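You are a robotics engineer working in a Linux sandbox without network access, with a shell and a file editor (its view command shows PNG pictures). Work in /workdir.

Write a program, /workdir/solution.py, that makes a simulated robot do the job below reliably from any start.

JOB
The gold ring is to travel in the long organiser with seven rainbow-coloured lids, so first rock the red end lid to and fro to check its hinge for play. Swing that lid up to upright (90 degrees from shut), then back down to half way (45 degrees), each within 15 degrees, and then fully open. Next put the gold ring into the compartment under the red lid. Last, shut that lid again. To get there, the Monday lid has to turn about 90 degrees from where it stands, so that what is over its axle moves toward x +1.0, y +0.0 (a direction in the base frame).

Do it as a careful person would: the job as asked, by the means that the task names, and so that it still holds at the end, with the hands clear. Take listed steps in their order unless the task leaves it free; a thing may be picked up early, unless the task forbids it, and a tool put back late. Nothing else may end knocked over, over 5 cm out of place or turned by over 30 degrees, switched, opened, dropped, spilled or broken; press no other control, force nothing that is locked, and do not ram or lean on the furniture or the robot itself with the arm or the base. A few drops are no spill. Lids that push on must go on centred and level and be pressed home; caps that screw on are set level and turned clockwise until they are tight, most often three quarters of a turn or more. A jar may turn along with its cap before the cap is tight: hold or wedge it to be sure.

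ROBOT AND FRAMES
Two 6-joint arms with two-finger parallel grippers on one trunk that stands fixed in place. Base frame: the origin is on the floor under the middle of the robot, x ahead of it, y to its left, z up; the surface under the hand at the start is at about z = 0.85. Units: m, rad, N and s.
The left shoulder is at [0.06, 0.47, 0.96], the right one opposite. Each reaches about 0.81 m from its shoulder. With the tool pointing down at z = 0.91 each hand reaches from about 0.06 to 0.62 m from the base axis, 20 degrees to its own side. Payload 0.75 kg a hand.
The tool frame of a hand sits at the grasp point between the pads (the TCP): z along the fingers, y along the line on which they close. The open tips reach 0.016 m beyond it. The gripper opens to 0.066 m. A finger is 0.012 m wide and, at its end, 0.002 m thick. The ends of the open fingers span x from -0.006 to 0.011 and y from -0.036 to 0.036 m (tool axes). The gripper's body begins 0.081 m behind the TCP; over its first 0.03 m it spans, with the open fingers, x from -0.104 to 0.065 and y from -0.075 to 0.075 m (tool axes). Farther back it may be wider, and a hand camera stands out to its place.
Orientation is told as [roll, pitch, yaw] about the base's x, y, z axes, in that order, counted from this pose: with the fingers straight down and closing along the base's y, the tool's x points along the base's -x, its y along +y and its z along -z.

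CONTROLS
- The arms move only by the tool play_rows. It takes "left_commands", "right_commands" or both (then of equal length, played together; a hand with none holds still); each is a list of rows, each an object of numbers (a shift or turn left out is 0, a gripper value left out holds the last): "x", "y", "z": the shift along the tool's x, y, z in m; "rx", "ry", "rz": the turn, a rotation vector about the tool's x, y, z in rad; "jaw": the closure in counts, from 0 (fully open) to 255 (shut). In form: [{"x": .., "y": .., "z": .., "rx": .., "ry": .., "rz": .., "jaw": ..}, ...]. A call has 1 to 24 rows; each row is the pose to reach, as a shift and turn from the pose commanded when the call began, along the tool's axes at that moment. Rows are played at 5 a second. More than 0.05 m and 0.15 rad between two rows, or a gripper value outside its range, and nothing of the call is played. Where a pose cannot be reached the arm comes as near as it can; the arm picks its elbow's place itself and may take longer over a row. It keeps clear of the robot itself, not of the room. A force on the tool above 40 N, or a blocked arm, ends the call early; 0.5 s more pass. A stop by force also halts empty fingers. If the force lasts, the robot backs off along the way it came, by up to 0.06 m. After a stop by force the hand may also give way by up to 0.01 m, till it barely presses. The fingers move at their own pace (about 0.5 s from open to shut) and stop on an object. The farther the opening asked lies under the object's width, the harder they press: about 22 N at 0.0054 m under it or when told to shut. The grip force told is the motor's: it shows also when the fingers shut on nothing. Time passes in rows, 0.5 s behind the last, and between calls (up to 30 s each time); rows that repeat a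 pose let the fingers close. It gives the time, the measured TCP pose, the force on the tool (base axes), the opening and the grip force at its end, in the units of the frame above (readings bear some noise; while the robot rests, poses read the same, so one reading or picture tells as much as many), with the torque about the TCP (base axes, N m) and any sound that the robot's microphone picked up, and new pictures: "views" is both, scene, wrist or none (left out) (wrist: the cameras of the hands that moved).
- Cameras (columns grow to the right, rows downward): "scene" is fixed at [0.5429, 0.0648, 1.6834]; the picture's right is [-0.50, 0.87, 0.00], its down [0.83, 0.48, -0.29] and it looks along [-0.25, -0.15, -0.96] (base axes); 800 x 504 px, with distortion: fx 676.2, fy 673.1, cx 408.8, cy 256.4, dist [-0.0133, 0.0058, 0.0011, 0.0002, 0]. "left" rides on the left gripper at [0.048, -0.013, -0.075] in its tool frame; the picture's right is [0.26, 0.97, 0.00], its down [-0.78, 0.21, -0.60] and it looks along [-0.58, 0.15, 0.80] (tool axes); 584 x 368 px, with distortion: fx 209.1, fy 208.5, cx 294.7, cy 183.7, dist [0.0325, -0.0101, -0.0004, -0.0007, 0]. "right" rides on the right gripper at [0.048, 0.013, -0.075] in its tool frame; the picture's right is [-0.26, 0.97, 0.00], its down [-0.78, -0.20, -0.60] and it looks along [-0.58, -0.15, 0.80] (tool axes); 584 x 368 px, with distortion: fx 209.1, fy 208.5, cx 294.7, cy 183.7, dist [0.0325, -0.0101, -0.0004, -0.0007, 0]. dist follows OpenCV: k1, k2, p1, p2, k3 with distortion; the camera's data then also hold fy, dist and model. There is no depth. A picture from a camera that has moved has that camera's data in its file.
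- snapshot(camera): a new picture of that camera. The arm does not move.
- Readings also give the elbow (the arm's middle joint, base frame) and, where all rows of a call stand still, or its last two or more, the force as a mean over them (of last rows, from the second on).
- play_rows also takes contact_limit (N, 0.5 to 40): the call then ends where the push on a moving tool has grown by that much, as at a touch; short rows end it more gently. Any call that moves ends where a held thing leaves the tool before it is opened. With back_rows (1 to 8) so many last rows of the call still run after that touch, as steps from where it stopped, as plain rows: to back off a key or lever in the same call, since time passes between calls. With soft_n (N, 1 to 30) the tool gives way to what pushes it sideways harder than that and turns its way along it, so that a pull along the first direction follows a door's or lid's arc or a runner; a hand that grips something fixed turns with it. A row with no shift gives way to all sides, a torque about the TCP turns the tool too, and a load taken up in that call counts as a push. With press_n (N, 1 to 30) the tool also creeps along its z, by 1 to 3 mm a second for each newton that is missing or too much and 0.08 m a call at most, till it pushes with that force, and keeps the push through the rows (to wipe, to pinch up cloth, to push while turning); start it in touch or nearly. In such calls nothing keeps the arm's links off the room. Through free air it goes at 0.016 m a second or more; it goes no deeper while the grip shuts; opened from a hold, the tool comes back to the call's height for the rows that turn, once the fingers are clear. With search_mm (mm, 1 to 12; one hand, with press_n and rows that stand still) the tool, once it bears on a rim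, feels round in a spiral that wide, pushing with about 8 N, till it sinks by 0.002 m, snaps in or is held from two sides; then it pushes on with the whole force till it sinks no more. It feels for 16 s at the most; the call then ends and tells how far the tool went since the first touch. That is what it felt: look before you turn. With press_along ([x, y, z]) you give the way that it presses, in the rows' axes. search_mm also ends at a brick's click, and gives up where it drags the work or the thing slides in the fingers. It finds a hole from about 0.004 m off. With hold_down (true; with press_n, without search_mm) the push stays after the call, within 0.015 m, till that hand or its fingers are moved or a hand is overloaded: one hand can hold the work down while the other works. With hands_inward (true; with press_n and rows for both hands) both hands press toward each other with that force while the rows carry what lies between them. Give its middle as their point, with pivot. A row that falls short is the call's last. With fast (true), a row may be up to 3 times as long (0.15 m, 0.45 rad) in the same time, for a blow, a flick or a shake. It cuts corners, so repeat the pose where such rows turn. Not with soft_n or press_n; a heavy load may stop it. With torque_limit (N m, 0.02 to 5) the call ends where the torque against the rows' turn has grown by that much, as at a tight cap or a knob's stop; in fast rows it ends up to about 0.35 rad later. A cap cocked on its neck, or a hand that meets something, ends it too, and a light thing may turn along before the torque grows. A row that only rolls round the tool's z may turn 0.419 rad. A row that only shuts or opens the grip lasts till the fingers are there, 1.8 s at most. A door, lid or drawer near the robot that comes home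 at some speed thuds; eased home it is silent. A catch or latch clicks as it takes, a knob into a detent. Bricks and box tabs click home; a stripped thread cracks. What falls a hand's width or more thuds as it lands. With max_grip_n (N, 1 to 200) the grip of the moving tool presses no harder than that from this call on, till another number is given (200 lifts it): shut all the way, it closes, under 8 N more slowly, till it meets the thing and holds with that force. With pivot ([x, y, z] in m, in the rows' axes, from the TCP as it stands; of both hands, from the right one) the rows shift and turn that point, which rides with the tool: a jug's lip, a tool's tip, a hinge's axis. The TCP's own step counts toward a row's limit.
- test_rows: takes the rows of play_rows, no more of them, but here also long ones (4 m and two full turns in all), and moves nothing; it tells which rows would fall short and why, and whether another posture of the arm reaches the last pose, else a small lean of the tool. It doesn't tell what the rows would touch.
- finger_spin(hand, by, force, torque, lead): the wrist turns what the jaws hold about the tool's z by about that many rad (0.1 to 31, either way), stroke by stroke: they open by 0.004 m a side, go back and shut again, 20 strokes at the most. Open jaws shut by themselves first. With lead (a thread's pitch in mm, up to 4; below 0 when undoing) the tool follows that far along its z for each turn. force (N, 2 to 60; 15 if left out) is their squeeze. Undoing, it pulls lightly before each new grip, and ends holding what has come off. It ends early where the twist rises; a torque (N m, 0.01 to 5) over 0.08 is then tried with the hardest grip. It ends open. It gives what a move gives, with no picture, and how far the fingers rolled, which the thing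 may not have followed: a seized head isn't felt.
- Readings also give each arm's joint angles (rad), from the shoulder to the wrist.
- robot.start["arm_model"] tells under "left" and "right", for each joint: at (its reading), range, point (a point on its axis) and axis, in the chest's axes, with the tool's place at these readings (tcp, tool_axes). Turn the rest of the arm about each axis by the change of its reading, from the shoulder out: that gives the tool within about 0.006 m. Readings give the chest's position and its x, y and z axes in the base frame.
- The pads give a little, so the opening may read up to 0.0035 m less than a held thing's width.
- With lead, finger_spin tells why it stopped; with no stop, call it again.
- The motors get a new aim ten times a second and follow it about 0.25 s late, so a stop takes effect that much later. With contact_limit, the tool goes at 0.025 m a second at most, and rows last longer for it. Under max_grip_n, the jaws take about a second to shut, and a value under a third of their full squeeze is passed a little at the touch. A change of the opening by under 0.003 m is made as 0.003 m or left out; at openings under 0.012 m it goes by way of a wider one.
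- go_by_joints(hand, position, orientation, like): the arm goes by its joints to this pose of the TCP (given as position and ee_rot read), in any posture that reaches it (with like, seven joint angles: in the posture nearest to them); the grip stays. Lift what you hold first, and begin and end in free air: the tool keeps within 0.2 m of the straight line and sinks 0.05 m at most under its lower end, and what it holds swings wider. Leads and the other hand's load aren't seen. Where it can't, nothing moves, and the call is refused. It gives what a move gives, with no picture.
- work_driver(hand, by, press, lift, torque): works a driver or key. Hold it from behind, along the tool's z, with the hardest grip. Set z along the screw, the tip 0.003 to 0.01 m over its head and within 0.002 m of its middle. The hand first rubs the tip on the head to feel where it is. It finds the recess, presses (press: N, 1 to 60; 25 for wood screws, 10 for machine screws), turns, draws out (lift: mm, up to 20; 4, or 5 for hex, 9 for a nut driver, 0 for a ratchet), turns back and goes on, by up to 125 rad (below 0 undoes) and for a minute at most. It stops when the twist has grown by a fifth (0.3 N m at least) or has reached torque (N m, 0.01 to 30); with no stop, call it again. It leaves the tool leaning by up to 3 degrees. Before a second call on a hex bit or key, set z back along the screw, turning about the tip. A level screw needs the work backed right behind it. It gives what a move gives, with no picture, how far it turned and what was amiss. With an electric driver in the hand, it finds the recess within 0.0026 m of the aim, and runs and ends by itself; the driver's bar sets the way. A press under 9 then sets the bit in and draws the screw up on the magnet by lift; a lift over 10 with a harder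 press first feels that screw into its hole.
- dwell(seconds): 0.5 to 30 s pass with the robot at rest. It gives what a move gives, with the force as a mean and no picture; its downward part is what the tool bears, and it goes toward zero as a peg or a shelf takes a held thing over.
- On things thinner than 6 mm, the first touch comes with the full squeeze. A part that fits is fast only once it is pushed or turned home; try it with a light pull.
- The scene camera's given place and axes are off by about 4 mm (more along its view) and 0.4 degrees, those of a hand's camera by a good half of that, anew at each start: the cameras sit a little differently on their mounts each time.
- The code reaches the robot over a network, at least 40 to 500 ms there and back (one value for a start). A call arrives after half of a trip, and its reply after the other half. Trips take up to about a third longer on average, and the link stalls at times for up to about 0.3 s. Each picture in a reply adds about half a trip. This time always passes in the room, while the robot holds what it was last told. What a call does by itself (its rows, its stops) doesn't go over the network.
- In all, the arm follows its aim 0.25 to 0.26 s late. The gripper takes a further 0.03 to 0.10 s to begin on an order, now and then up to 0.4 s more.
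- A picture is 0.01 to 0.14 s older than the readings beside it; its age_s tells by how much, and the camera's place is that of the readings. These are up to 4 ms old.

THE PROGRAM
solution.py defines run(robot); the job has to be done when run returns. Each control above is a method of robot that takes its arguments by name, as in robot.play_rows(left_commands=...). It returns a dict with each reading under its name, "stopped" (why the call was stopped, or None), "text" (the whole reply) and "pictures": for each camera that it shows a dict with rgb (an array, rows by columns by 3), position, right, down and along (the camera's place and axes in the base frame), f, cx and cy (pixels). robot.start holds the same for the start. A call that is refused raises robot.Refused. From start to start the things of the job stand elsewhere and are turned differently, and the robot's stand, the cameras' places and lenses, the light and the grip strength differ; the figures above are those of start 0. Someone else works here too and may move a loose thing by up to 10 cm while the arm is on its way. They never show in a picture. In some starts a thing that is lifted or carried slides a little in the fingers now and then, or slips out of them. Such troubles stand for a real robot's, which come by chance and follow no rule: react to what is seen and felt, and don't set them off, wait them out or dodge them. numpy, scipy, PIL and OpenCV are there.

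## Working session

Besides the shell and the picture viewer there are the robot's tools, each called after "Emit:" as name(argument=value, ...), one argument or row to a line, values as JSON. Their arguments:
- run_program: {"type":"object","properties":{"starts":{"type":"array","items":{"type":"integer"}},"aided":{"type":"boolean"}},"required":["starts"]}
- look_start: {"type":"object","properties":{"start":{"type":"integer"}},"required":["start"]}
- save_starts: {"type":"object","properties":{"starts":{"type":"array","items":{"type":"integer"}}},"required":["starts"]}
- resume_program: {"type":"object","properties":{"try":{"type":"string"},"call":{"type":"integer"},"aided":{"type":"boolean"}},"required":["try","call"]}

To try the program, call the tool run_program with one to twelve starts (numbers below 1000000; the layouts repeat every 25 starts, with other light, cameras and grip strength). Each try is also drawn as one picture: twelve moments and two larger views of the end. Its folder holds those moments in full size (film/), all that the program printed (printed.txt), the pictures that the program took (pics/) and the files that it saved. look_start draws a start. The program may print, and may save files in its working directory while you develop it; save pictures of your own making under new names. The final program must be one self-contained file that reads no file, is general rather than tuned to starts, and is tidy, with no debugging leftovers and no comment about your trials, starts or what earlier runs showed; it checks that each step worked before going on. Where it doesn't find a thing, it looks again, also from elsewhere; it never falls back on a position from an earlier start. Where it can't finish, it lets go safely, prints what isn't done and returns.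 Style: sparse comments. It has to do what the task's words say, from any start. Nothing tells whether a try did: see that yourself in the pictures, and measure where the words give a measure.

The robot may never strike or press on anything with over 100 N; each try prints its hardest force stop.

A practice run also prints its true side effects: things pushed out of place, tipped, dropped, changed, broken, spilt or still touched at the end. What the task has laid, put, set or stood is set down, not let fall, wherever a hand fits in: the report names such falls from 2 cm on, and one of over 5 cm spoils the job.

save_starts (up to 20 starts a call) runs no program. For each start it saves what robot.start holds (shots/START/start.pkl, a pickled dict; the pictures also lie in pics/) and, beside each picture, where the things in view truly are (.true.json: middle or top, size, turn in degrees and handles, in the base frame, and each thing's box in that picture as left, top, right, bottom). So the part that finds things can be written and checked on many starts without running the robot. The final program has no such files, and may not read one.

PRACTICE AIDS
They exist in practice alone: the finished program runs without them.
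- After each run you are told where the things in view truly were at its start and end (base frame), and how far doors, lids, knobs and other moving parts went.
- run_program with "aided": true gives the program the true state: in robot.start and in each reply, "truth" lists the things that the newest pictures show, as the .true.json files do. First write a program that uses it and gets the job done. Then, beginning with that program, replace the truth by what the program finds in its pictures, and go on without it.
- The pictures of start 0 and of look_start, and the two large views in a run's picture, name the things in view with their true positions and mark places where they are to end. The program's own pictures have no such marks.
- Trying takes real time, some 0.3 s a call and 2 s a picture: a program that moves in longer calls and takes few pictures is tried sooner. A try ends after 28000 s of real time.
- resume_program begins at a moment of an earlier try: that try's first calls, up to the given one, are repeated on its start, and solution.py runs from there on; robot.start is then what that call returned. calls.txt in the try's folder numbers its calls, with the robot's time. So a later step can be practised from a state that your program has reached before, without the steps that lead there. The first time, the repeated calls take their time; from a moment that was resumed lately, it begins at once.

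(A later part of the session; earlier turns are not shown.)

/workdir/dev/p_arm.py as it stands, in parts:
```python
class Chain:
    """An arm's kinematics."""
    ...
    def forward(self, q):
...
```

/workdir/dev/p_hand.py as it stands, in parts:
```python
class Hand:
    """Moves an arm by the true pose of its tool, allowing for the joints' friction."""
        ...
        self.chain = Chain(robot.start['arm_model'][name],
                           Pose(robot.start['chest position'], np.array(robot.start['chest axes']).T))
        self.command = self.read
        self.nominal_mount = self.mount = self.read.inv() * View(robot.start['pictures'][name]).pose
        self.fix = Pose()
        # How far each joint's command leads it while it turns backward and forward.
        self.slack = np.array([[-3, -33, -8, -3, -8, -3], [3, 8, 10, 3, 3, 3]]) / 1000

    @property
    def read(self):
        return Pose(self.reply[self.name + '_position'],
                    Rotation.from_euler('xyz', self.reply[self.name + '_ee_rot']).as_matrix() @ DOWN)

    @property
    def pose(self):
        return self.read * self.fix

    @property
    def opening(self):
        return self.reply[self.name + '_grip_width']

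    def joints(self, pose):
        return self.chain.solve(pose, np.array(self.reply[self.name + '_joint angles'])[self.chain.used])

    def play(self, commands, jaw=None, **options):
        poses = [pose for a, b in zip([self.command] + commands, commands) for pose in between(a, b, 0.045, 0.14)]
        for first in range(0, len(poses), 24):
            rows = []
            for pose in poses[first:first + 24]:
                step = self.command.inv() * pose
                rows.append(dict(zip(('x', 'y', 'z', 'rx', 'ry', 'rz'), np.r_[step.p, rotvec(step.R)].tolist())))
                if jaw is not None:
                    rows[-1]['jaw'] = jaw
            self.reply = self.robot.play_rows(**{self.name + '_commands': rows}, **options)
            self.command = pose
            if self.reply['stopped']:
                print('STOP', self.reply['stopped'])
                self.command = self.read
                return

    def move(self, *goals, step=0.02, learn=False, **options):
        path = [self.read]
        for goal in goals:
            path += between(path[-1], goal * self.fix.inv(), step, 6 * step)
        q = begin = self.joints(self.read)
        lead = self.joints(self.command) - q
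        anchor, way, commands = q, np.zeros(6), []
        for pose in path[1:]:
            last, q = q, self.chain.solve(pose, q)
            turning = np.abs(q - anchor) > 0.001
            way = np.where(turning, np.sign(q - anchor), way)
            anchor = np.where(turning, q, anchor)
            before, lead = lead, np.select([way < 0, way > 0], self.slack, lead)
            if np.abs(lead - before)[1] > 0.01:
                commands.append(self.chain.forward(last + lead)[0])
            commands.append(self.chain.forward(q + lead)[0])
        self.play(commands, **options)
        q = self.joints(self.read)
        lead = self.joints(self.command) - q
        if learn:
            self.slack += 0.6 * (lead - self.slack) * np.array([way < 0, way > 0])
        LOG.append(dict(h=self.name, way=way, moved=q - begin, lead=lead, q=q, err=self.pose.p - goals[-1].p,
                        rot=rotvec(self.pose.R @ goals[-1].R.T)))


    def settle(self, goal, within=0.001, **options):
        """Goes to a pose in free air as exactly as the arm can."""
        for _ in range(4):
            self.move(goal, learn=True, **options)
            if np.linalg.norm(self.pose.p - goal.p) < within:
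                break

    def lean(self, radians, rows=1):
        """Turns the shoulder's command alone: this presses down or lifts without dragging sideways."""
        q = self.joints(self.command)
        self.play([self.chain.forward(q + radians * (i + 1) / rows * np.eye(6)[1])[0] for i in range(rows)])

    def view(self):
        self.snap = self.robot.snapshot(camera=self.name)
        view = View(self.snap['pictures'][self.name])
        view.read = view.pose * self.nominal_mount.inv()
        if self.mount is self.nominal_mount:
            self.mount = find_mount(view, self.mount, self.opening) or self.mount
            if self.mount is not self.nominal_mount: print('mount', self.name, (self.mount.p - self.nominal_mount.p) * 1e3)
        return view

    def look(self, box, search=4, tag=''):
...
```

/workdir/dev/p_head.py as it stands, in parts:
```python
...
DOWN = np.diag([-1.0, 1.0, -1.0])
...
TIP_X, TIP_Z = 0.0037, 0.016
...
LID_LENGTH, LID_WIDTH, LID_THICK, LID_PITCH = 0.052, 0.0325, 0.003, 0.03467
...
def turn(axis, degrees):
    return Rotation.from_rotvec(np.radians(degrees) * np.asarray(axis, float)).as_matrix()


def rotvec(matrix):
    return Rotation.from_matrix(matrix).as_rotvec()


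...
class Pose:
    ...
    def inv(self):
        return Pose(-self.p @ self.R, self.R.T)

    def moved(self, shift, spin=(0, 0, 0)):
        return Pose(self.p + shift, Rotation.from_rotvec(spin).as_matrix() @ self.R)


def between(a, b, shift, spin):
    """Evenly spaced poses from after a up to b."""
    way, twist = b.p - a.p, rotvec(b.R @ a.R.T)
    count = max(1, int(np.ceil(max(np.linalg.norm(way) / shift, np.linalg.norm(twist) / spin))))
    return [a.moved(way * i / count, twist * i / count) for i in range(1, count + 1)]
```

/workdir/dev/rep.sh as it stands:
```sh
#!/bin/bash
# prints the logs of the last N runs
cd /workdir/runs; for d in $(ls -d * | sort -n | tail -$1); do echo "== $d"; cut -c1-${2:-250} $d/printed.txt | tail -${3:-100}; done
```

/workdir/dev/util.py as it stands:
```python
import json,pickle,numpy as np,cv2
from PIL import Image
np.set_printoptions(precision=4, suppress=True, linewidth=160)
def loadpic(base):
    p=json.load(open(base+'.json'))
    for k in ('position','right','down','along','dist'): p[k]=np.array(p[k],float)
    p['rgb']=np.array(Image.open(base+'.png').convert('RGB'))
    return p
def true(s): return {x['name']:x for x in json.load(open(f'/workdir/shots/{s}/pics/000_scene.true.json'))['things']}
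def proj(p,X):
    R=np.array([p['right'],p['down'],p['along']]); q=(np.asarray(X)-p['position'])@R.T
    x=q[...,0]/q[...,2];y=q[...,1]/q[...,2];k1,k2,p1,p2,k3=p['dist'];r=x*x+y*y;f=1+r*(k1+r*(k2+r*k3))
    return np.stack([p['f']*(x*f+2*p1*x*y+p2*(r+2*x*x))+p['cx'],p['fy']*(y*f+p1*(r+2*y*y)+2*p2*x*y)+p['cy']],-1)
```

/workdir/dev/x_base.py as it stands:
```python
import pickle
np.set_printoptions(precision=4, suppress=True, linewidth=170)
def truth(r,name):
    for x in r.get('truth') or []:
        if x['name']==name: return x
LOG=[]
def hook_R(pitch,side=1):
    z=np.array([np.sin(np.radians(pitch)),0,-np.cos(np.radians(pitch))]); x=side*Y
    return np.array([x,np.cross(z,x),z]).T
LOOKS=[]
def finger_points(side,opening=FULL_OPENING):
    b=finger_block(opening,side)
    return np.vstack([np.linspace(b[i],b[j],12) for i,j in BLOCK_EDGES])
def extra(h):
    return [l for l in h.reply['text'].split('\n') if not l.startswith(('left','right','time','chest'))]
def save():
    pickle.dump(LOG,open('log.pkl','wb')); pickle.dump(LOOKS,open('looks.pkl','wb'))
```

```bash
cd /workdir/dev; cat > ik1.py <<'E'
from util import *
exec(open('p_head.py').read()+open('p_vision.py').read()+open('p_arm.py').read()+open('x_base.py').read())
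st=pickle.load(open('/workdir/shots/0/start.pkl','rb'))
ch={h:Chain(st['arm_model'][h],Pose(st['chest position'],np.array(st['chest axes']).T)) for h in ('left','right')}
def solve(h,P,q=None):
    c=ch[h]
    if q is not None: return c.solve(P,q)
    q=c.rest; A=c.forward(q)[0]
    for p in between(A,P,0.03,0.15):
        q=c.solve(p,q)
        if q is None: return None
    return q
if __name__=='__main__':
  print(ch['left'].rest,ch['left'].limits.T)
  for piv in ((0.453,0.014),(0.453,-0.086),(0.503,-0.036),(0.553,0.014),(0.503,-0.086),(0.553,-0.036),(0.553,-0.086)):
    box=Pose([piv[0]+0.005,piv[1]+0.008,0.874])
    R=turn(Z,-15)@hook_R(63); print(piv,'hook',solve('left',box*Pose(np.array([-0.046,0,-0.008])-R@[0.0085,-0.033,TIP_Z],R)))
    for az in (-45,-60,-75):
        for pitch in (40,50,60,70):
            RS=turn(Z,az)@hook_R(pitch)
            qs=[solve('left',box*Pose(np.array(p)-RS@[TIP_X,-0.033,TIP_Z],RS)) for p in ([0.04,0.003,0.03],[0,0.003,0.04],[-0.04,0.003,0.003],[-0.045,0.04,0.02],[0.04,0.04,0.03])]
            if any(q is None for q in qs): continue
            qs=np.array(qs)
            print('   ',az,pitch,'elbow min %.2f'%qs[:,2].min(),'q4 %.2f..%.2f'%(qs[:,3].min(),qs[:,3].max()),'q5 %.2f..%.2f'%(qs[:,4].min(),qs[:,4].max()),'q6 %.2f..%.2f'%(qs[:,5].min(),qs[:,5].max()))
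E
python3 ik1.py; cd ..; python3 - <<'E'
import pickle,numpy as np
np.set_printoptions(precision=1,suppress=True,linewidth=200)
for d in ('008_start0','009_start1','009_start17','009_start24'):
    L=[l for l in pickle.load(open(f'runs/{d}/log.pkl','rb')) if l['h']=='left'][-16:]
    print(d)
    for b in L: print('  ',b['F'],None if b['qc'] is None else ((b['qc']-b['q'])*1e3).round())
E
```

```text
[ 1.0547  0.3039  1.0648 -0.0002  1.7842  1.0528] [[-3.0543 -1.8151  0.0349 -3.0543 -1.8326 -3.0543]
 [ 3.0543  1.2217  3.1067  3.0543  2.1991  3.0543]]
(0.453, 0.014) hook [ 1.1606  0.5724  1.6698 -1.5553  0.7723  0.4966]
    -45 40 elbow min 1.23 q4 -0.23..0.04 q5 0.40..0.60 q6 -1.64..-1.25
    -45 50 elbow min 1.44 q4 -0.80..0.12 q5 0.13..0.29 q6 -1.72..-0.67
    -60 40 elbow min 1.20 q4 0.28..0.40 q5 0.43..0.66 q6 -2.18..-1.97
    -60 50 elbow min 1.41 q4 0.63..1.03 q5 0.19..0.40 q6 -2.75..-2.35
    -75 40 elbow min 1.12 q4 0.53..0.65 q5 0.57..0.82 q6 -2.58..-2.43
(0.453, -0.086) hook [ 1.2344  0.8536  1.1251 -1.2832  0.8761  0.1545]
    -45 40 elbow min 0.44 q4 -0.27..-0.09 q5 0.60..0.97 q6 -1.43..-1.16
    -45 50 elbow min 0.92 q4 -0.60..-0.19 q5 0.33..0.54 q6 -1.33..-0.84
    -45 60 elbow min 1.16 q4 -1.70..-0.61 q5 0.14..0.25 q6 -0.90..0.26
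    -45 70 elbow min 1.32 q4 -2.66..-2.20 q5 0.19..0.41 q6 0.72..1.14
    -60 40 elbow min 0.45 q4 0.07..0.20 q5 0.56..0.97 q6 -1.88..-1.67
    -60 50 elbow min 0.92 q4 0.17..0.40 q5 0.26..0.55 q6 -2.08..-1.78
    -75 50 elbow min 0.80 q4 0.59..0.83 q5 0.46..0.74 q6 -2.64..-2.38
(0.503, -0.036) hook [ 1.1101  0.7612  1.3057 -1.3947  0.7469  0.2373]
    -45 40 elbow min 0.56 q4 -0.14..0.03 q5 0.54..0.91 q6 -1.62..-1.36
    -45 50 elbow min 0.97 q4 -0.36..0.06 q5 0.24..0.50 q6 -1.65..-1.14
    -45 60 elbow min 1.20 q4 -2.25..0.31 q5 0.10..0.17 q6 -1.90..0.73
    -60 40 elbow min 0.49 q4 0.22..0.30 q5 0.57..0.98 q6 -2.04..-1.90
    -60 50 elbow min 0.93 q4 0.43..0.66 q5 0.31..0.59 q6 -2.37..-2.12
    -75 50 elbow min 0.76 q4 0.66..0.92 q5 0.55..0.83 q6 -2.82..-2.50
(0.553, 0.014) hook [ 0.9746  0.7057  1.4136 -1.5088  0.624   0.2972]
    -45 40 elbow min 0.49 q4 0.01..0.14 q5 0.54..0.95 q6 -1.79..-1.59
    -45 50 elbow min 0.94 q4 0.03..0.29 q5 0.23..0.53 q6 -1.94..-1.61
    -60 40 elbow min 0.24 q4 0.29..0.41 q5 0.63..1.13 q6 -2.21..-2.03
    -60 50 elbow min 0.85 q4 0.54..0.83 q5 0.40..0.68 q6 -2.63..-2.30
    -75 50 elbow min 0.59 q4 0.69..0.95 q5 0.65..0.96 q6 -2.92..-2.56
(0.503, -0.086) hook [ 1.1499  0.9283  0.9781 -1.232   0.8234  0.0306]
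    -45 50 elbow min 0.52 q4 -0.36..-0.05 q5 0.36..0.72 q6 -1.51..-1.12
    -45 60 elbow min 0.91 q4 -1.39..-0.15 q5 0.14..0.31 q6 -1.41..-0.10
    -45 70 elbow min 1.12 q4 -2.86..-1.88 q5 0.08..0.32 q6 0.34..1.30
    -60 50 elbow min 0.48 q4 0.27..0.40 q5 0.36..0.77 q6 -2.09..-1.92
(0.553, -0.036) hook [ 1.0268  0.8438  1.1443 -1.3253  0.6901  0.0964]
    -45 50 elbow min 0.54 q4 -0.12..0.13 q5 0.31..0.70 q6 -1.75..-1.42
    -45 60 elbow min 0.92 q4 -1.26..0.39 q5 0.01..0.30 q6 -2.00..-0.31
    -60 50 elbow min 0.38 q4 0.37..0.62 q5 0.43..0.86 q6 -2.36..-2.07
(0.553, -0.086) hook [ 1.0713  1.0407  0.7554 -1.1291  0.7953 -0.15  ]
    -45 60 elbow min 0.45 q4 -0.62..0.08 q5 0.13..0.53 q6 -1.66..-0.92
    -45 70 elbow min 0.82 q4 -2.75..-0.13 q5 -0.03..0.22 q6 -1.44..1.22
008_start0
   [-8.5, 14.0, 2.7] [-1.  7. -8. -7. -4.  7.]
   [-10.9, 17.4, 3.3] [ -2.  13. -10.  -8.  -2.   3.]
   [-11.8, 17.3, 4.3] [ -4.  11.  -6. -13.  -3.   9.]
   [-6.8, 8.9, 1.4] [-4.  4. -8. -6.  0.  4.]
   [-8.6, 13.0, -0.2] [-5. -2. -6. -9.  1.  7.]
   [-7.4, 9.9, -2.2] [ -3.  -8.  -5. -10.   3.   7.]
   [-5.4, 8.1, -3.3] [ -4. -14.  -5. -10.   5.   9.]
   [-4.8, 6.2, -4.7] [ -2. -20.  -4. -10.   4.   7.]
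   [-2.7, 4.8, -6.9] [ -3. -26.  -3. -12.   3.  11.]
   [-1.5, 2.1, -7.7] [ -3. -30.  -5. -10.   5.   9.]
   [-2.5, 0.6, -9.0] [ -3. -36.  -6. -10.   5.   6.]
   [2.9, -3.4, -11.4] [ -3. -40.  -6. -10.   5.   4.]
   [-0.2, 0.5, -12.1] [ -4. -43.  -8. -14.   7.   6.]
   [0.5, -0.2, -15.0] [ -2. -49. -10. -17.   7.   3.]
   [-1.6, 3.4, -15.8] [ -3. -52. -10. -23.   6.   3.]
   [1.3, -1.0, -8.6] [ -1. -33.  -6.  -7.   4.   7.]
009_start1
   [-2.3, -2.9, 1.5] [-15.  -5.   6. -11.   1.  -3.]
   [-2.9, -3.4, -1.2] [-12. -11.   2.  -5.   2.  -6.]
   [-3.6, 1.6, -2.3] [-10. -18.  -1.  -5.   3.  -2.]
   [-3.2, 3.6, -4.6] [-10. -24.  -4.  -7.   5.   0.]
   [-2.7, 1.9, -6.9] [-10. -28.  -5.  -6.   4.  -1.]
   [-2.4, 1.3, -8.3] [ -9. -34.  -6.  -8.   4.   1.]
   [-2.7, -0.2, -8.3] [ -9. -38.  -4.  -9.   4.  -0.]
   [-1.8, -1.5, -7.2] [-10. -36.  -6.  -8.   4.  -1.]
   [-1.7, 1.0, -9.4] [-10. -37.  -5. -10.   2.  -1.]
   [0.1, -2.9, -10.2] [-11. -41. -10.  -6.   4.  -5.]
   [-2.3, 1.1, -12.7] [ -9. -45. -10. -11.   5.  -6.]
   [1.9, -5.9, -14.4] [ -8. -50. -13. -10.   7.  -9.]
   [-0.9, -0.7, -15.0] [ -8. -53. -15. -14.   6.  -9.]
   [1.7, -3.2, -17.4] [ -9. -58. -18. -12.   9. -15.]
   [-0.3, -1.9, -18.4] [ -9. -61. -20. -14.   9. -16.]
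   [0.4, 1.1, -6.3] [ -5. -31. -14.  -5.   4.  -5.]
009_start17
   [-5.2, -2.8, 4.8] [-21.   6.  12. -20.  -3.  11.]
   [-9.4, 5.2, 1.2] [-18.  -2.   7. -15.  -4.   7.]
   [-6.8, -1.9, 0.2] [-16.  -9.   5.  -8.  -2.  -1.]
   [-7.3, 1.2, -1.7] [-14. -16.   3.  -8.  -4.   2.]
   [-4.2, 0.9, -4.4] [-12. -23.   0.  -8.  -5.   1.]
   [-7.8, 3.4, -5.1] [-13. -29.  -1.  -7.  -3.   0.]
   [-5.4, 1.2, -6.5] [-11. -36.   2.  -6.  -4.   1.]
   [-1.3, -6.3, -8.6] [-12. -40.  -1.  -2.  -5.  -3.]
   [-1.9, -4.4, -8.0] [-11. -37.  -3.  -1.  -3.  -5.]
   [-2.4, -3.4, -7.8] [-10. -36.  -7.   0.  -3.  -5.]
   [-5.0, -0.8, -7.3] [-10. -38.  -6.  -3.  -3.  -3.]
   [-2.5, -4.3, -10.7] [-11. -42.  -8.   2.  -1.  -9.]
   [-2.9, -3.4, -10.8] [ -9. -46.  -7.  -3.  -1.  -7.]
   [-2.8, -3.6, -12.6] [ -8. -52.  -9.   1.  -0. -14.]
   [-4.0, -1.3, -13.5] [ -8. -56.  -8.  -6.   2.  -7.]
   [0.5, 0.4, -8.0] [  1. -35.  -6.   3.   3.  -1.]
009_start24
   [-4.1, 0.9, 2.9] [-13.  -3.  19. -16. -13.  11.]
   [4.5, -13.5, 2.2] [-13. -10.  17. -15. -13.   7.]
   [-3.7, -0.1, -0.6] [-13. -14.  12.  -8.  -8.  -1.]
   [-2.6, 0.6, -2.9] [-12. -19.   8.  -8.  -4.  -1.]
   [-9.6, 14.0, -2.4] [-11. -23.   6. -13.  -5.   4.]
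   [3.6, -11.5, -4.9] [-12. -28.   3.  -7.  -1.  -3.]
   [-8.1, 8.1, -5.3] [-10. -30.   2.  -9.  -3.   1.]
   [-4.7, 4.7, -6.7] [-11. -34.  -2.  -7.  -1.  -2.]
   [-5.7, 7.5, -6.7] [-11. -35.   2.  -9.  -3.  -1.]
   [-1.6, -2.1, -8.4] [ -9. -39.  -3.  -3.  -1.  -5.]
   [-5.5, 4.8, -7.8] [-10. -41.   7. -12.  -5.   1.]
   [-4.8, 4.5, -7.9] [-10. -44.   4.  -7.  -2.  -3.]
   [-5.7, 7.2, -9.6] [-11. -45.   1. -12.  -1.  -7.]
   [-5.1, 5.5, -10.8] [-11. -47.  -6.  -7.   1. -13.]
   [-0.4, 0.5, -8.7] [-10. -48.  -3.  -9.  -4.  -8.]
   [-0.1, 0.7, -9.0] [ -5. -43.  -1.  -0.  -3.  -4.]
```

```bash
cd /workdir/dev; cat > ik2.py <<'E'
from ik1 import *
for piv in ((0.453,0.014),(0.453,-0.086),(0.503,0.014),(0.503,-0.036),(0.553,0.014),(0.503,-0.086),(0.553,-0.036),(0.553,-0.086),(0.6,-0.036)):
    box=Pose([piv[0]+0.005,piv[1]+0.008,0.874])
    print(piv)
    for h,s in (('left',1),('right',-1)):
        for pitch in (35,40,45,50,55,60):
            RS=turn(Z,-50*s)@hook_R(pitch)
            qs=[solve(h,box*Pose(np.array(p)-RS@[TIP_X,-0.033,TIP_Z],RS)) for p in ([0.04,0.003*s,0.025],[0,0.003*s,0.04],[-0.04,0.003*s,0.003],[-0.045,0.04*s,0.02],[0.04,0.04*s,0.025])]
            if any(q is None for q in qs): continue
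            qs=np.array(qs)
            if qs[:,2].min()<0.6: continue
            print('   ',h,pitch,'elbow min %.2f'%qs[:,2].min(),'q4 %.2f..%.2f'%(qs[:,3].min(),qs[:,3].max()),'q5 %.2f..%.2f'%(qs[:,4].min(),qs[:,4].max()),'q6 %.2f..%.2f'%(qs[:,5].min(),qs[:,5].max()))
            break
E
python3 ik2.py
```

```text
(0.453, 0.014)
    left 35 elbow min 1.10 q4 -0.04..0.12 q5 0.53..0.75 q6 -1.78..-1.51
    right 35 elbow min 0.83 q4 -0.07..0.08 q5 0.60..0.88 q6 1.44..1.68
(0.453, -0.086)
    left 45 elbow min 0.77 q4 -0.24..0.01 q5 0.42..0.70 q6 -1.59..-1.25
    right 35 elbow min 1.34 q4 0.08..0.24 q5 0.47..0.66 q6 1.17..1.44
(0.503, 0.014)
    left 35 elbow min 0.78 q4 0.04..0.16 q5 0.60..0.90 q6 -1.85..-1.64
    right 40 elbow min 0.63 q4 0.01..0.15 q5 0.53..0.87 q6 1.34..1.56
(0.503, -0.036)
    left 45 elbow min 0.81 q4 -0.03..0.18 q5 0.38..0.68 q6 -1.82..-1.53
    right 35 elbow min 0.81 q4 0.07..0.18 q5 0.60..0.90 q6 1.26..1.46
(0.553, 0.014)
    left 45 elbow min 0.76 q4 0.20..0.32 q5 0.41..0.72 q6 -2.02..-1.84
    right 55 elbow min 0.80 q4 0.29..0.59 q5 0.19..0.49 q6 0.92..1.23
(0.503, -0.086)
    left 55 elbow min 0.78 q4 -0.29..0.18 q5 0.17..0.47 q6 -1.79..-1.24
    right 35 elbow min 1.08 q4 0.16..0.26 q5 0.55..0.78 q6 1.13..1.32
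(0.553, -0.036)
    left 55 elbow min 0.77 q4 0.22..0.47 q5 0.18..0.50 q6 -2.09..-1.82
    right 45 elbow min 0.78 q4 0.24..0.35 q5 0.41..0.72 q6 1.08..1.24
(0.553, -0.086)
    right 35 elbow min 0.69 q4 0.19..0.26 q5 0.64..0.97 q6 1.11..1.24
(0.6, -0.036)
    right 55 elbow min 0.70 q4 0.45..0.89 q5 0.27..0.58 q6 0.55..1.01
```

```bash
cd /workdir/dev; python3 - <<'E'
s=open('p_hand.py').read()
a=s.index("    def lean("); b=s.index("    def view(")
s=s[:a]+'''    @property
    def force(self):
        return np.array(self.reply[self.name + '_force'])

    def shove(self, rise, bias=np.zeros(3)):
        """Moves the command up or down against something, easing off any sideways force."""
        self.play([self.command.moved(rise * Z + 0.0001 * (self.force + bias) * [1, 1, 0])])

    def reaches(self, *goals):
        q, pose = self.chain.rest, self.chain.tool
        for goal in goals:
            for pose in between(pose, goal, 0.08, 0.4):
                q = self.chain.solve(pose, q)
                if q is None:
                    return False
            if q[2] < 0.6:
                return False
        return True

'''+s[b:]
open('p_hand.py','w').write(s)
E
cat > e9.py <<'E'
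PARK=dict(left=Pose([0.25,0.27,1.06],DOWN),right=Pose([0.25,-0.3,1.06],DOWN))
def run(robot):
    try: job(robot)
    finally: save()
def job(robot):
    L=Hand(robot,'left'); Rr=Hand(robot,'right')
    t=truth(robot.start,'Monday lid'); box=Pose(t['pivot'])
    L.view(); Rr.view()
    RH=turn(X,35)@DOWN
    L.move(PARK['left'],step=0.04)
    def hold(p): return box*Pose(np.array(p)-RH@[TIP_X,0,TIP_Z],RH)
    Rr.move(hold([-0.04,-0.069,0.05])); Rr.look(box,8,'hold')
    Rr.settle(hold([-0.04,-0.069,0.012]),0.002,jaw=255)
    Rr.move(hold([-0.04,-0.069,0.0]),step=0.005)
    for i in range(14):
        Rr.shove(-0.007); print('press',np.round(box.inv()(Rr.pose([TIP_X,0,TIP_Z]))*1e3,1),Rr.force,extra(Rr))
        if Rr.force[2]>28: break
    R=turn(Z,-15)@hook_R(63); C=np.array([0.0085,-0.033,TIP_Z])
    def at(p): return box*Pose(np.array(p)-R@C,R)
    def tip(): return box.inv()(L.pose(C))
    L.move(at([-0.08,0,0.05])); L.look(box,8,'hook high')
    L.settle(at([-0.06,0.004,0.0]),0.002); L.look(box,4,'hook mid')
    L.settle(at([-0.055,0.004,-0.008])); L.look(box,4,'hook low')
    L.move(at([-0.0455,0.004,-0.008]),step=0.003)
    print('tip',tip()*1e3)
    for i in range(24):
        L.shove(0.005,3*X); print('lift',i,np.round(tip()*1e3,1),L.force,L.reply['right_force'],extra(L))
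        if tip()[2]>0.01: break
    angle=L.look(box,4,'popped')
    L.move(at([-0.035,0.004,0.03]),step=0.005); angle=L.look(box,4,'raised') or angle
    L.move(at([-0.07,0.02,0.04]))
    Rr.move(hold([-0.04,-0.069,0.05]),step=0.01,jaw=0); Rr.look(box,8,'let go')
    TIP=np.array([TIP_X,-0.033,TIP_Z])
    for pitch in (45,52,60):
        for H,s in ((L,1),(Rr,-1)):
            RS=turn(Z,-50*s)@hook_R(pitch)
            if H.reaches(*[box*Pose(np.array(p)-RS@TIP,RS) for p in ([0.04,0.003*s,0.025],[0,0.003*s,0.04])]): break
        else: continue
        break
    print('swing with',H.name,pitch)
    O=Rr if H is L else L
    O.move(O.pose.moved(0.05*Z),PARK[O.name],step=0.04)
    pts=(finger_points(-1)-TIP)@RS.T
    def touch(angle,side,gap=0,y=0.0*s,r=0.035):
        F=turn(Y,angle); q=pts@F+[-r,y,0]
        q=q[(q[:,0]>-LID_LENGTH)&(np.abs(q[:,1])<LID_WIDTH/2)]
        n=-q[:,2].max()-gap if side>0 else LID_THICK-q[:,2].min()+gap
        return box*Pose(F@[-r,y,n]-RS@TIP,RS)
    def aside(P): return P.moved(box.R@[0,0.035*s,0])
    H.move(box*Pose(np.array([-0.06,0.04*s,0.04])-RS@TIP,RS)); angle=H.look(box,8,'turned') or angle
    for target in (90,45,120,20):
        side=1 if target>angle else -1
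        P=touch(angle,side,0.006)
        H.move(aside(P),learn=True); H.look(box,4,'aside')
        H.settle(P,0.002)
        H.move(*[touch(a,side) for a in np.linspace(angle,target,6)],step=0.004)
        print('swung',target,extra(H),H.force,(H.pose.p-touch(target,side).p)*1e3)
        angle=H.look(box,4,'at %d'%target) or target
        if target==20: break
        P=touch(angle,side,0.006); H.move(P,aside(P),step=0.01)
    H.move(touch(0,-1),step=0.004); H.look(box,4,'down')
    for i in range(12):
        H.shove(-0.006); print('home',np.round(box.inv()(H.pose(TIP))*1e3,1),H.force,extra(H))
        if H.force[2]>25 or 'click' in H.reply['text']: break
    H.move(touch(0,-1,0.04),step=0.01); H.look(box,4,'end')
E
cat p_head.py p_vision.py p_arm.py p_hand.py x_base.py e9.py > ../solution.py
```

```text
(no output)
```

Emit:
run_program(
  starts=[0],
  aided=true,
)

```text
start 0: the program crashed; ended at 85 s after 67 calls; force stops 2, the hardest at 40 N; side effects: none; picture: runs/015_start0/film.png
truly, at the start (base frame, m): Monday lid middle [0.477, -0.036, 0.876], turned to -0.0 degrees (shut 0.0, open 120.0); gold ring middle [0.465, 0.117, 0.853], turned 36.0 degrees; Monday compartment top [0.48, -0.036, 0.853], turned -90.0 degrees; Wednesday lid middle [0.477, -0.105, 0.876], turned to -0.0 degrees (shut 0.0, open 120.0); Tuesday lid middle [0.477, -0.071, 0.876], turned to -0.0 degrees (shut 0.0, open 120.0); Thursday lid middle [0.477, -0.14, 0.876], turned to -0.0 degrees (shut 0.0, open 120.0); Friday lid middle [0.477, -0.175, 0.876], turned to -0.0 degrees (shut 0.0, open 120.0); weekly pill organiser middle [0.48, -0.14, 0.862], turned -90.0 degrees; Saturday lid middle [0.477, -0.209, 0.876], turned to -0.0 degrees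 (shut 0.0, open 120.0); Sunday lid middle [0.477, -0.244, 0.876], turned to -0.0 degrees (shut 0.0, open 120.0); travel bottle cap middle [0.61, 0.18, 0.968], turned -80.0 degrees; mixing cup middle [0.6, 0.07, 0.885], turned -90.0 degrees; travel bottle middle [0.61, 0.18, 0.911], turned -80.0 degrees; hand wash bottle pump middle [0.715, 0.08, 1.009], slid to -0.0 (shut 0.0, open 0.012)
truly, at the end (base frame, m): Monday lid middle [0.526, -0.059, 0.897], turned to 120.0 degrees (shut 0.0, open 120.0); gold ring middle [0.465, 0.117, 0.853], turned 36.0 degrees; Monday compartment top [0.488, -0.059, 0.853], turned -91.0 degrees; Tuesday lid middle [0.484, -0.093, 0.876], turned to -0.0 degrees (shut 0.0, open 120.0); mixing cup middle [0.6, 0.07, 0.885], turned -90.0 degrees; Wednesday lid middle [0.484, -0.128, 0.876], turned to -0.0 degrees (shut 0.0, open 120.0); vitamin caplet middle [0.693, -0.07, 0.857], turned -90.0 degrees; vitamin caplet middle [0.693, -0.095, 0.857], turned -90.0 degrees; tablet dish middle [0.705, -0.07, 0.855], turned -90.0 degrees; Thursday lid middle [0.484, -0.162, 0.876], turned to -0.0 degrees (shut 0.0, open 120.0); weekly pill organiser middle [0.487, -0.162, 0.862], turned -91.0 degrees; calcium caplet middle [0.717, -0.095, 0.857], turned -90.0 degrees; Friday lid middle [0.483, -0.197, 0.876], turned to -0.0 degrees (shut 0.0, open 120.0); hand wash bottle middle [0.72, 0.08, 0.917], turned -90.0 degrees; Saturday lid middle [0.483, -0.231, 0.876], turned to -0.0 degrees (shut 0.0, open 120.0); Sunday lid middle [0.483, -0.266, 0.876], turned to -0.0 degrees (shut 0.0, open 120.0)
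truly, parts that move: Monday lid turns from 0 (shut) to 120 (open) degrees: -0 at the start, -0 to 120 on the way, 120 at the end; Wednesday lid turns from 0 (shut) to 120 (open) degrees: -0 at the start, -0 to -0 on the way, -0 at the end; Tuesday lid turns from 0 (shut) to 120 (open) degrees: -0 at the start, -0 to -0 on the way, -0 at the end; Thursday lid turns from 0 (shut) to 120 (open) degrees: -0 at the start, -0 to -0 on the way, -0 at the end; Friday lid turns from 0 (shut) to 120 (open) degrees: -0 at the start, -0 to -0 on the way, -0 at the end; Saturday lid turns from 0 (shut) to 120 (open) degrees: -0 at the start, -0 to -0 on the way, -0 at the end; Sunday lid turns from 0 (shut) to 120 (open) degrees: -0 at the start, -0 to -0 on the way, -0 at the end; hand wash bottle pump slides from 0 (shut) to 12 (open) mm: -0 at the start, -0 to -0 on the way, -0 at the end
.0, 0))
  look let go true-read [-7.9 15.3 -2.3] [-1.4  3.6 -4.8] ang 53.3 good 0.89 truth (52.2, [0.51, -0.052, 0.874], (-90.0, 0))
swing with left 45
  look turned true-read [-8.5 20.3  3.1] [ 2.3 -2.9 -3.5] ang 53.6 good 0.69 truth (52.2, [0.51, -0.052, 0.874], (-90.0, 0))
  look aside true-read [-5.9 21.3  3.6] [ 2.5 -0.8 -3.6] ang 55.1 good 0.65 truth (52.2, [0.51, -0.052, 0.874], (-90.0, 0))
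swung 90 [] [-19.8  22.3  -2.3] [-0.4931 -2.7871  0.3286]
  look failed at 90 (88.8, [0.51, -0.052, 0.874], (-90.0, 0))
  look failed aside (89.4, [0.51, -0.052, 0.874], (-90.0, 0))
STOP stopped in row 2 (left hand): the force on the tool passed its limit at 40 N (the readings are from after the stop); the commanded pose is now the measured one
STOP stopped in row 3 (left hand): the force on the tool passed its limit at 40 N (the readings are from after the stop); the commanded pose is now the measured one
swung 45 ['stops so far: 2, the hardest at 40 N', 'stopped in row 3 (left hand): the force on the tool passed its limit at 40 N (the readings are from after the stop); the commanded pose is now the measured one'] [-20.3  22.   -4.3] [49.6176  0.4048  2.6994]
  look at 45 true-read [-6.1 25.7  3.3] [ 2.5 -3.4 -3.2] ang 71.8 good 0.65 truth (72.1, [0.51, -0.058, 0.874], (-90.0, 0))
  look aside true-read [-5.3 24.6  1.1] [ 2.2 -0.9 -3.3] ang 65.5 good 0.57 truth (62.5, [0.509, -0.059, 0.874], (-90.0, 0))
swung 120 ['stops so far: 2, the hardest at 40 N'] [-23.2  24.7  -3.2] [ 1.4187 -0.4965  0.1396]
  look at 120 true-read [-10.4  25.7   2. ] [ 2.3 -4.  -2.4] ang 121.2 good 0.61 truth (120.0, [0.511, -0.059, 0.874], (-90.0, 0))
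  look aside true-read [-7.4 31.7  3.7] [ 2.6 -3.1 -2.3] ang 120.1 good 0.61 truth (120.0, [0.511, -0.059, 0.874], (-91.0, 0))
Traceback (most recent call last):
  File "solution.py", line 496, in run
    try: job(robot)
         ~~~^^^^^^^
  File "solution.py", line 548, in job
    H.settle(P,0.002)
    ~~~~~~~~^^^^^^^^^
  File "solution.py", line 428, in settle
    self.move(goal, learn=True, **options)
    ~~~~~~~~~^^^^^^^^^^^^^^^^^^^^^^^^^^^^^
  File "solution.py", line 409, in move
    turning = np.abs(q - anchor) > 0.001
                     ~~^~~~~~~~
TypeError: unsupported operand type(s) for -: 'NoneType' and 'float'
```

```bash
cd /workdir; dev/rep.sh 1 190
```

```text
== 015_start0
mount left [ 2.7948  1.1192 -3.5435]
mount right [-3.1301 -2.189   2.5088]
  look hold true-read [-1.1 -0.7 -2.6] [-1.3  3.4 -4.7] ang 0.5 good 0.91 truth (-0.0, [0.503, -0.036, 0.874], (-90.0, 0))
press [-39.2 -66.    4.6] [ 4.  -0.8 12.7] []
press [-37.6 -64.3   4.4] [ 2.7 -1.6 16.9] []
press [-36.3 -62.6   4.2] [-0.3 -3.4 21.1] []
press [-34.7 -61.    3.7] [ 2.5 -3.  25.8] []
press [-33.4 -59.9   3.8] [-0.6 -4.1 30.1] []
  look hook high true-read [-15.6 -14.8   2.3] [ 4.5 -2.1 -1.5] ang 0.2 good 0.79 truth (-0.0, [0.513, -0.023, 0.874], (-90.0, 0))
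  look hook mid true-read [-14.1 -14.2   0.7] [ 4.2 -2.2 -1.9] ang 0.2 good 0.65 truth (-0.0, [0.513, -0.023, 0.874], (-90.0, 0))
  look hook low true-read [-14.8 -14.5   1.1] [ 4.3 -1.7 -1.7] ang 0.4 good 0.62 truth (-0.0, [0.513, -0.023, 0.874], (-90.0, 0))
tip [-48.8349   0.9034  -8.5659]
lift 0 [-48.5   1.4  -9.1] [-3.   1.5  0.6] [-1.9, -1.9, 27.3] []
lift 1 [-48.7   3.1 -10.4] [-1.5 -0.4 -1.9] [-1.2, -2.3, 27.2] []
lift 2 [-48.8   4.4 -11.5] [ 0.3  0.4 -5.4] [-1.9, -1.3, 27.1] []
lift 3 [-48.4   3.9 -10.6] [ 1.8 -2.6 -6.8] [-0.9, -1.9, 26.1] []
lift 4 [-48.5   4.3 -10.2] [-0.7  1.7 -8.5] [-2.0, -3.1, 27.4] []
lift 5 [-48.4   4.1  -6.9] [-1.   0.7 -8.7] [-1.5, -3.0, 27.0] []
lift 6 [-48.5   4.6  -3.3] [  0.9   0.1 -10.3] [-1.7, -2.4, 27.2] []
lift 7 [-48.9   4.9  -2.9] [  0.7  -0.9 -11.5] [-1.6, -3.4, 26.4] []
lift 8 [-49.5   5.3  -2.4] [  0.9  -0.1 -13.9] [-2.5, -1.6, 26.0] []
lift 9 [-50.3   6.1  -1.6] [  1.9  -5.1 -15.8] [-2.2, -1.6, 26.9] []
lift 10 [-49.3   5.4   3.8] [  1.8  -1.3 -11. ] [-1.6, -0.8, 26.8] []
lift 11 [-45.6   2.7  23.9] [ 0.3  1.1 -8.9] [-1.6, -1.8, 26.2] []
  look popped true-read [-16.1 -13.8   2.6] [ 4.6 -1.9 -1.4] ang 53.6 good 0.64 truth (52.2, [0.514, -0.022, 0.874], (-91.0, 0))
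  look raised true-read [-16.2 -13.5   3. ] [ 4.7 -2.  -1.2] ang 53.6 good 0.76 truth (52.2, [0.514, -0.022, 0.874], (-91.0, 0))
  look let go true-read [-7.9 15.3 -2.3] [-1.4  3.6 -4.8] ang 53.3 good 0.89 truth (52.2, [0.51, -0.052, 0.874], (-90.0, 0))
swing with left 45
  look turned true-read [-8.5 20.3  3.1] [ 2.3 -2.9 -3.5] ang 53.6 good 0.69 truth (52.2, [0.51, -0.052, 0.874], (-90.0, 0))
  look aside true-read [-5.9 21.3  3.6] [ 2.5 -0.8 -3.6] ang 55.1 good 0.65 truth (52.2, [0.51, -0.052, 0.874], (-90.0, 0))
swung 90 [] [-19.8  22.3  -2.3] [-0.4931 -2.7871  0.3286]
  look failed at 90 (88.8, [0.51, -0.052, 0.874], (-90.0, 0))
  look failed aside (89.4, [0.51, -0.052, 0.874], (-90.0, 0))
STOP stopped in row 2 (left hand): the force on the tool passed its limit at 40 N (the readings are from after the stop); the commanded pose is now the measured one
STOP stopped in row 3 (left hand): the force on the tool passed its limit at 40 N (the readings are from after the stop); the commanded pose is now the measured one
swung 45 ['stops so far: 2, the hardest at 40 N', 'stopped in row 3 (left hand): the force on the tool passed its limit at 40 N (the readings are from after the stop); the commanded pose is 
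  look at 45 true-read [-6.1 25.7  3.3] [ 2.5 -3.4 -3.2] ang 71.8 good 0.65 truth (72.1, [0.51, -0.058, 0.874], (-90.0, 0))
  look aside true-read [-5.3 24.6  1.1] [ 2.2 -0.9 -3.3] ang 65.5 good 0.57 truth (62.5, [0.509, -0.059, 0.874], (-90.0, 0))
swung 120 ['stops so far: 2, the hardest at 40 N'] [-23.2  24.7  -3.2] [ 1.4187 -0.4965  0.1396]
  look at 120 true-read [-10.4  25.7   2. ] [ 2.3 -4.  -2.4] ang 121.2 good 0.61 truth (120.0, [0.511, -0.059, 0.874], (-90.0, 0))
  look aside true-read [-7.4 31.7  3.7] [ 2.6 -3.1 -2.3] ang 120.1 good 0.61 truth (120.0, [0.511, -0.059, 0.874], (-91.0, 0))
Traceback (most recent call last):
  File "solution.py", line 496, in run
    try: job(robot)
         ~~~^^^^^^^
  File "solution.py", line 548, in job
    H.settle(P,0.002)
    ~~~~~~~~^^^^^^^^^
  File "solution.py", line 428, in settle
    self.move(goal, learn=True, **options)
    ~~~~~~~~~^^^^^^^^^^^^^^^^^^^^^^^^^^^^^
  File "solution.py", line 409, in move
    turning = np.abs(q - anchor) > 0.001
                     ~~^~~~~~~~
TypeError: unsupported operand type(s) for -: 'NoneType' and 'float'
```

```bash
cd /workdir/dev; python3 - <<'E'
s=open('p_hand.py').read()
s=s.replace("rot=rotvec(self.pose.R @ goals[-1].R.T)))","rot=rotvec(self.pose.R @ goals[-1].R.T), F=self.force, stop=bool(self.reply['stopped']), step=step))")
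open('p_hand.py','w').write(s)
E
cat > e8.py <<'E'
def run(robot):
    L=Hand(robot,'left'); Rr=Hand(robot,'right')
    Rr.move(Pose([0.25,-0.33,1.08],DOWN),step=0.04)
    u=np.array([np.cos(0.87),-np.sin(0.87),0])
    for pitch,rho in ((45,0.62),(45,0.69),(55,0.69),(55,0.72),(30,0.62),(30,0.645),(15,0.56)):
        R=turn(Z,-50)@hook_R(pitch)
        P=Pose(np.array([0.06,0.47,0.94])+(rho-0.015)*u,R)
        L.move(P,step=0.02)
        out=[]
        for step in (0.003,0.008,0.02):
            for d in (u*0.03,-u*0.0,Z*0.03,Z*0):
                L.move(P.moved(d),step=step,learn=True)
                out.append('%3d/%3d%s'%(L.force@u,L.force[2],'*' if L.reply['stopped'] else ' '))
        print(pitch,rho,'elbow %.2f %.2f'%(L.joints(P)[2],L.joints(P.moved(u*0.03))[2]),' '.join(out))
    pickle.dump(LOG,open('log.pkl','wb'))
E
sed -i "s/print('STOP', self.reply\['stopped'\])/print('STOP', self.reply['stopped'][:30])/" p_hand.py
cat p_head.py p_vision.py p_arm.py p_hand.py x_base.py e8.py > ../solution.py
```

```text
(no output)
```

Emit:
run_program(
  starts=[0,18],
  aided=true,
)

```text
start 0: the program ran to its end; ended at 185 s after 92 calls; force stops 0; side effects: none; picture: runs/016_start0/film.png
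truly, at the start (base frame, m): Monday lid middle [0.477, -0.036, 0.876], turned to -0.0 degrees (shut 0.0, open 120.0); gold ring middle [0.465, 0.117, 0.853], turned 36.0 degrees; Monday compartment top [0.48, -0.036, 0.853], turned -90.0 degrees; Wednesday lid middle [0.477, -0.105, 0.876], turned to -0.0 degrees (shut 0.0, open 120.0); Tuesday lid middle [0.477, -0.071, 0.876], turned to -0.0 degrees (shut 0.0, open 120.0); Thursday lid middle [0.477, -0.14, 0.876], turned to -0.0 degrees (shut 0.0, open 120.0); Friday lid middle [0.477, -0.175, 0.876], turned to -0.0 degrees (shut 0.0, open 120.0); weekly pill organiser middle [0.48, -0.14, 0.862], turned -90.0 degrees; Saturday lid middle [0.477, -0.209, 0.876], turned to -0.0 degrees (shut 0.0, open 120.0); Sunday lid middle [0.477, -0.244, 0.876], turned to -0.0 degrees (shut 0.0, open 120.0); travel bottle cap middle [0.61, 0.18, 0.968], turned -80.0 degrees; mixing cup middle [0.6, 0.07, 0.885], turned -90.0 degrees; travel bottle middle [0.61, 0.18, 0.911], turned -80.0 degrees; hand wash bottle pump middle [0.715, 0.08, 1.009], slid to -0.0 (shut 0.0, open 0.012)
truly, at the end (base frame, m): Monday lid middle [0.477, -0.036, 0.876], turned to -0.0 degrees (shut 0.0, open 120.0); gold ring middle [0.465, 0.117, 0.853], turned 36.0 degrees; Monday compartment top [0.48, -0.036, 0.853], turned -90.0 degrees; Tuesday lid middle [0.477, -0.071, 0.876], turned to -0.0 degrees (shut 0.0, open 120.0); Wednesday lid middle [0.477, -0.105, 0.876], turned to -0.0 degrees (shut 0.0, open 120.0); mixing cup middle [0.6, 0.07, 0.885], turned -90.0 degrees; Thursday lid middle [0.477, -0.14, 0.876], turned to -0.0 degrees (shut 0.0, open 120.0); weekly pill organiser middle [0.48, -0.14, 0.862], turned -90.0 degrees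; travel bottle cap middle [0.61, 0.18, 0.968], turned -80.0 degrees; travel bottle middle [0.61, 0.18, 0.911], turned -80.0 degrees; Friday lid middle [0.477, -0.175, 0.876], turned to -0.0 degrees (shut 0.0, open 120.0); Saturday lid middle [0.477, -0.209, 0.876], turned to -0.0 degrees (shut 0.0, open 120.0); Sunday lid middle [0.477, -0.244, 0.876], turned to -0.0 degrees (shut 0.0, open 120.0); vitamin caplet middle [0.693, -0.045, 0.857], turned -90.0 degrees; hand wash bottle middle [0.72, 0.08, 0.917], turned -90.0 degrees; hand wash bottle pump middle [0.715, 0.08, 1.009], slid to -0.0 (shut 0.0, open 0.012)
truly, parts that move: Monday lid turns from 0 (shut) to 120 (open) degrees: -0 at the start, -0 to -0 on the way, -0 at the end; Wednesday lid turns from 0 (shut) to 120 (open) degrees: -0 at the start, -0 to -0 on the way, -0 at the end; Tuesday lid turns from 0 (shut) to 120 (open) degrees: -0 at the start, -0 to -0 on the way, -0 at the end; Thursday lid turns from 0 (shut) to 120 (open) degrees: -0 at the start, -0 to -0 on the way, -0 at the end; Friday lid turns from 0 (shut) to 120 (open) degrees: -0 at the start, -0 to -0 on the way, -0 at the end; Saturday lid turns from 0 (shut) to 120 (open) degrees: -0 at the start, -0 to -0 on the way, -0 at the end; Sunday lid turns from 0 (shut) to 120 (open) degrees: -0 at the start, -0 to -0 on the way, -0 at the end; hand wash bottle pump slides from 0 (shut) to 12 (open) mm: -0 at the start, -0 to -0 on the way, -0 at the end
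45 0.62 elbow 1.51 1.35 -20/  0   21/ -1    0/ -9    3/  6  -21/ -1   21/ -2    0/ -9    3/  6  -20/ -1   20/ -1    0/ -9    3/  6 
45 0.69 elbow 1.08 0.82 -31/ -2   29/ -1    0/ -9    4/  6  -29/ -3   28/  0    0/-10    4/  5  -22/  0   28/ -1    0/ -9    4/  6 
55 0.69 elbow 1.27 1.07 -25/  0   25/ -4    0/-10    3/  5  -25/  0   26/ -3   -1/ -9    4/  6  -24/ -1   25/ -3    0/ -8    4/  6 
55 0.72 elbow 1.07 0.79 -31/ -1   29/ -2    0/ -8    4/  6  -31/  0   30/ -2    0/ -8    4/  6  -31/ -1   29/ -2    4/ -7    3/  5 
30 0.62 elbow 1.22 1.01 -26/ -3   25/  0   -2/ -8    3/  7  -25/ -2   26/  0    0/ -9    3/  6  -25/ -3   25/  0    0/ -8    3/  6 
30 0.645 elbow 1.05 0.78 -31/ -5   30/  1    0/ -8    4/  7  -30/ -5   28/  0    0/ -8    4/  6  -29/ -4   27/  1    0/ -9    3/  7 
15 0.56 elbow 1.26 1.05 -24/ -4   23/  2    0/ -7    4/  5  -24/ -5   24/  0    0/ -8    2/  6  -23/ -4   24/  1    0/ -8    3/  6

start 18: the program ran to its end; ended at 180 s after 92 calls; force stops 0; side effects: none; picture: runs/016_start18/film.png
truly, at the start (base frame, m): Monday lid middle [0.477, -0.036, 0.876], turned to -0.0 degrees (shut 0.0, open 120.0); gold ring middle [0.346, -0.13, 0.853], turned 153.0 degrees; Monday compartment top [0.48, -0.036, 0.853], turned -90.0 degrees; Friday lid middle [0.477, -0.175, 0.876], turned to -0.0 degrees (shut 0.0, open 120.0); Saturday lid middle [0.477, -0.209, 0.876], turned to -0.0 degrees (shut 0.0, open 120.0); Thursday lid middle [0.477, -0.14, 0.876], turned to -0.0 degrees (shut 0.0, open 120.0); Sunday lid middle [0.477, -0.244, 0.876], turned to -0.0 degrees (shut 0.0, open 120.0); Wednesday lid middle [0.477, -0.105, 0.876], turned to -0.0 degrees (shut 0.0, open 120.0); Tuesday lid middle [0.477, -0.071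, 0.876], turned to -0.0 degrees (shut 0.0, open 120.0); weekly pill organiser middle [0.48, -0.14, 0.862], turned -90.0 degrees; travel bottle cap middle [0.61, 0.18, 0.968], turned -80.0 degrees; mixing cup middle [0.6, 0.07, 0.885], turned -90.0 degrees; travel bottle middle [0.61, 0.18, 0.911], turned -80.0 degrees; hand wash bottle pump middle [0.715, 0.08, 1.009], slid to -0.0 (shut 0.0, open 0.012); sponge middle [0.62, -0.36, 0.866]; measuring jug middle [0.63, 0.33, 0.922], turned 110.0 degrees
truly, at the end (base frame, m): Monday lid middle [0.477, -0.036, 0.876], turned to -0.0 degrees (shut 0.0, open 120.0); gold ring middle [0.346, -0.13, 0.853], turned 153.0 degrees; Monday compartment top [0.48, -0.036, 0.853], turned -90.0 degrees; Tuesday lid middle [0.477, -0.071, 0.876], turned to -0.0 degrees (shut 0.0, open 120.0); Wednesday lid middle [0.477, -0.105, 0.876], turned to -0.0 degrees (shut 0.0, open 120.0); mixing cup middle [0.6, 0.07, 0.885], turned -90.0 degrees; Thursday lid middle [0.477, -0.14, 0.876], turned to -0.0 degrees (shut 0.0, open 120.0); weekly pill organiser middle [0.48, -0.14, 0.862], turned -90.0 degrees; travel bottle cap middle [0.61, 0.18, 0.968], turned -80.0 degrees; travel bottle middle [0.61, 0.18, 0.911], turned -80.0 degrees; Friday lid middle [0.477, -0.175, 0.876], turned to -0.0 degrees (shut 0.0, open 120.0); Saturday lid middle [0.477, -0.209, 0.876], turned to -0.0 degrees (shut 0.0, open 120.0); vitamin caplet middle [0.693, -0.045, 0.857], turned -90.0 degrees; hand wash bottle middle [0.72, 0.08, 0.917], turned -90.0 degrees; hand wash bottle pump middle [0.715, 0.08, 1.009], slid to -0.0 (shut 0.0, open 0.012); Sunday lid middle [0.477, -0.244, 0.876], turned to -0.0 degrees (shut 0.0, open 120.0)
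truly, parts that move: Monday lid turns from 0 (shut) to 120 (open) degrees: -0 at the start, -0 to -0 on the way, -0 at the end; Friday lid turns from 0 (shut) to 120 (open) degrees: -0 at the start, -0 to -0 on the way, -0 at the end; Saturday lid turns from 0 (shut) to 120 (open) degrees: -0 at the start, -0 to -0 on the way, -0 at the end; Thursday lid turns from 0 (shut) to 120 (open) degrees: -0 at the start, -0 to -0 on the way, -0 at the end; Sunday lid turns from 0 (shut) to 120 (open) degrees: -0 at the start, -0 to -0 on the way, -0 at the end; Wednesday lid turns from 0 (shut) to 120 (open) degrees: -0 at the start, -0 to -0 on the way, -0 at the end; Tuesday lid turns from 0 (shut) to 120 (open) degrees: -0 at the start, -0 to -0 on the way, -0 at the end; hand wash bottle pump slides from 0 (shut) to 12 (open) mm: -0 at the start, -0 to -0 on the way, -0 at the end
45 0.62 elbow 1.51 1.35 -22/  0   23/ -1    0/-10    3/  6  -21/ -1   22/ -2   -1/ -9    3/  6  -22/  0   22/ -1   -1/ -9    3/  6 
45 0.69 elbow 1.08 0.82 -30/ -3   30/ -1   -2/ -8    6/  6  -32/ -3   30/ -2   -1/ -9    5/  6  -31/ -2   30/ -1   -2/ -9    5/  6 
55 0.69 elbow 1.28 1.07 -27/  0   27/ -3   -2/-10    5/  5  -27/ -1   26/ -3   -2/ -9    5/  5  -25/  0   26/ -2   -1/ -7    4/  6 
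55 0.72 elbow 1.07 0.80 -34/ -2   31/ -2   -2/ -9    4/  6  -34/ -1   31/ -3   -2/-10    6/  7  -33/ -1   31/ -2   -1/ -9    5/  6 
30 0.62 elbow 1.22 1.01 -27/ -4   27/  0   -2/ -9    5/  6  -28/ -4   27/  0   -1/ -8    4/  6  -27/ -4   25/  1   -2/ -9    5/  6 
30 0.645 elbow 1.05 0.78 -33/ -5   30/  0   -2/ -9    7/  7  -32/ -4   31/  1   -2/-10    6/  6  -32/ -5   31/  0   -1/ -9    5/  6 
15 0.56 elbow 1.26 1.05 -26/ -5   25/  1   -1/-10    4/  6  -26/ -4   25/  1   -1/ -9    4/  6  -26/ -5   25/  0   -2/ -8    4/  6
```

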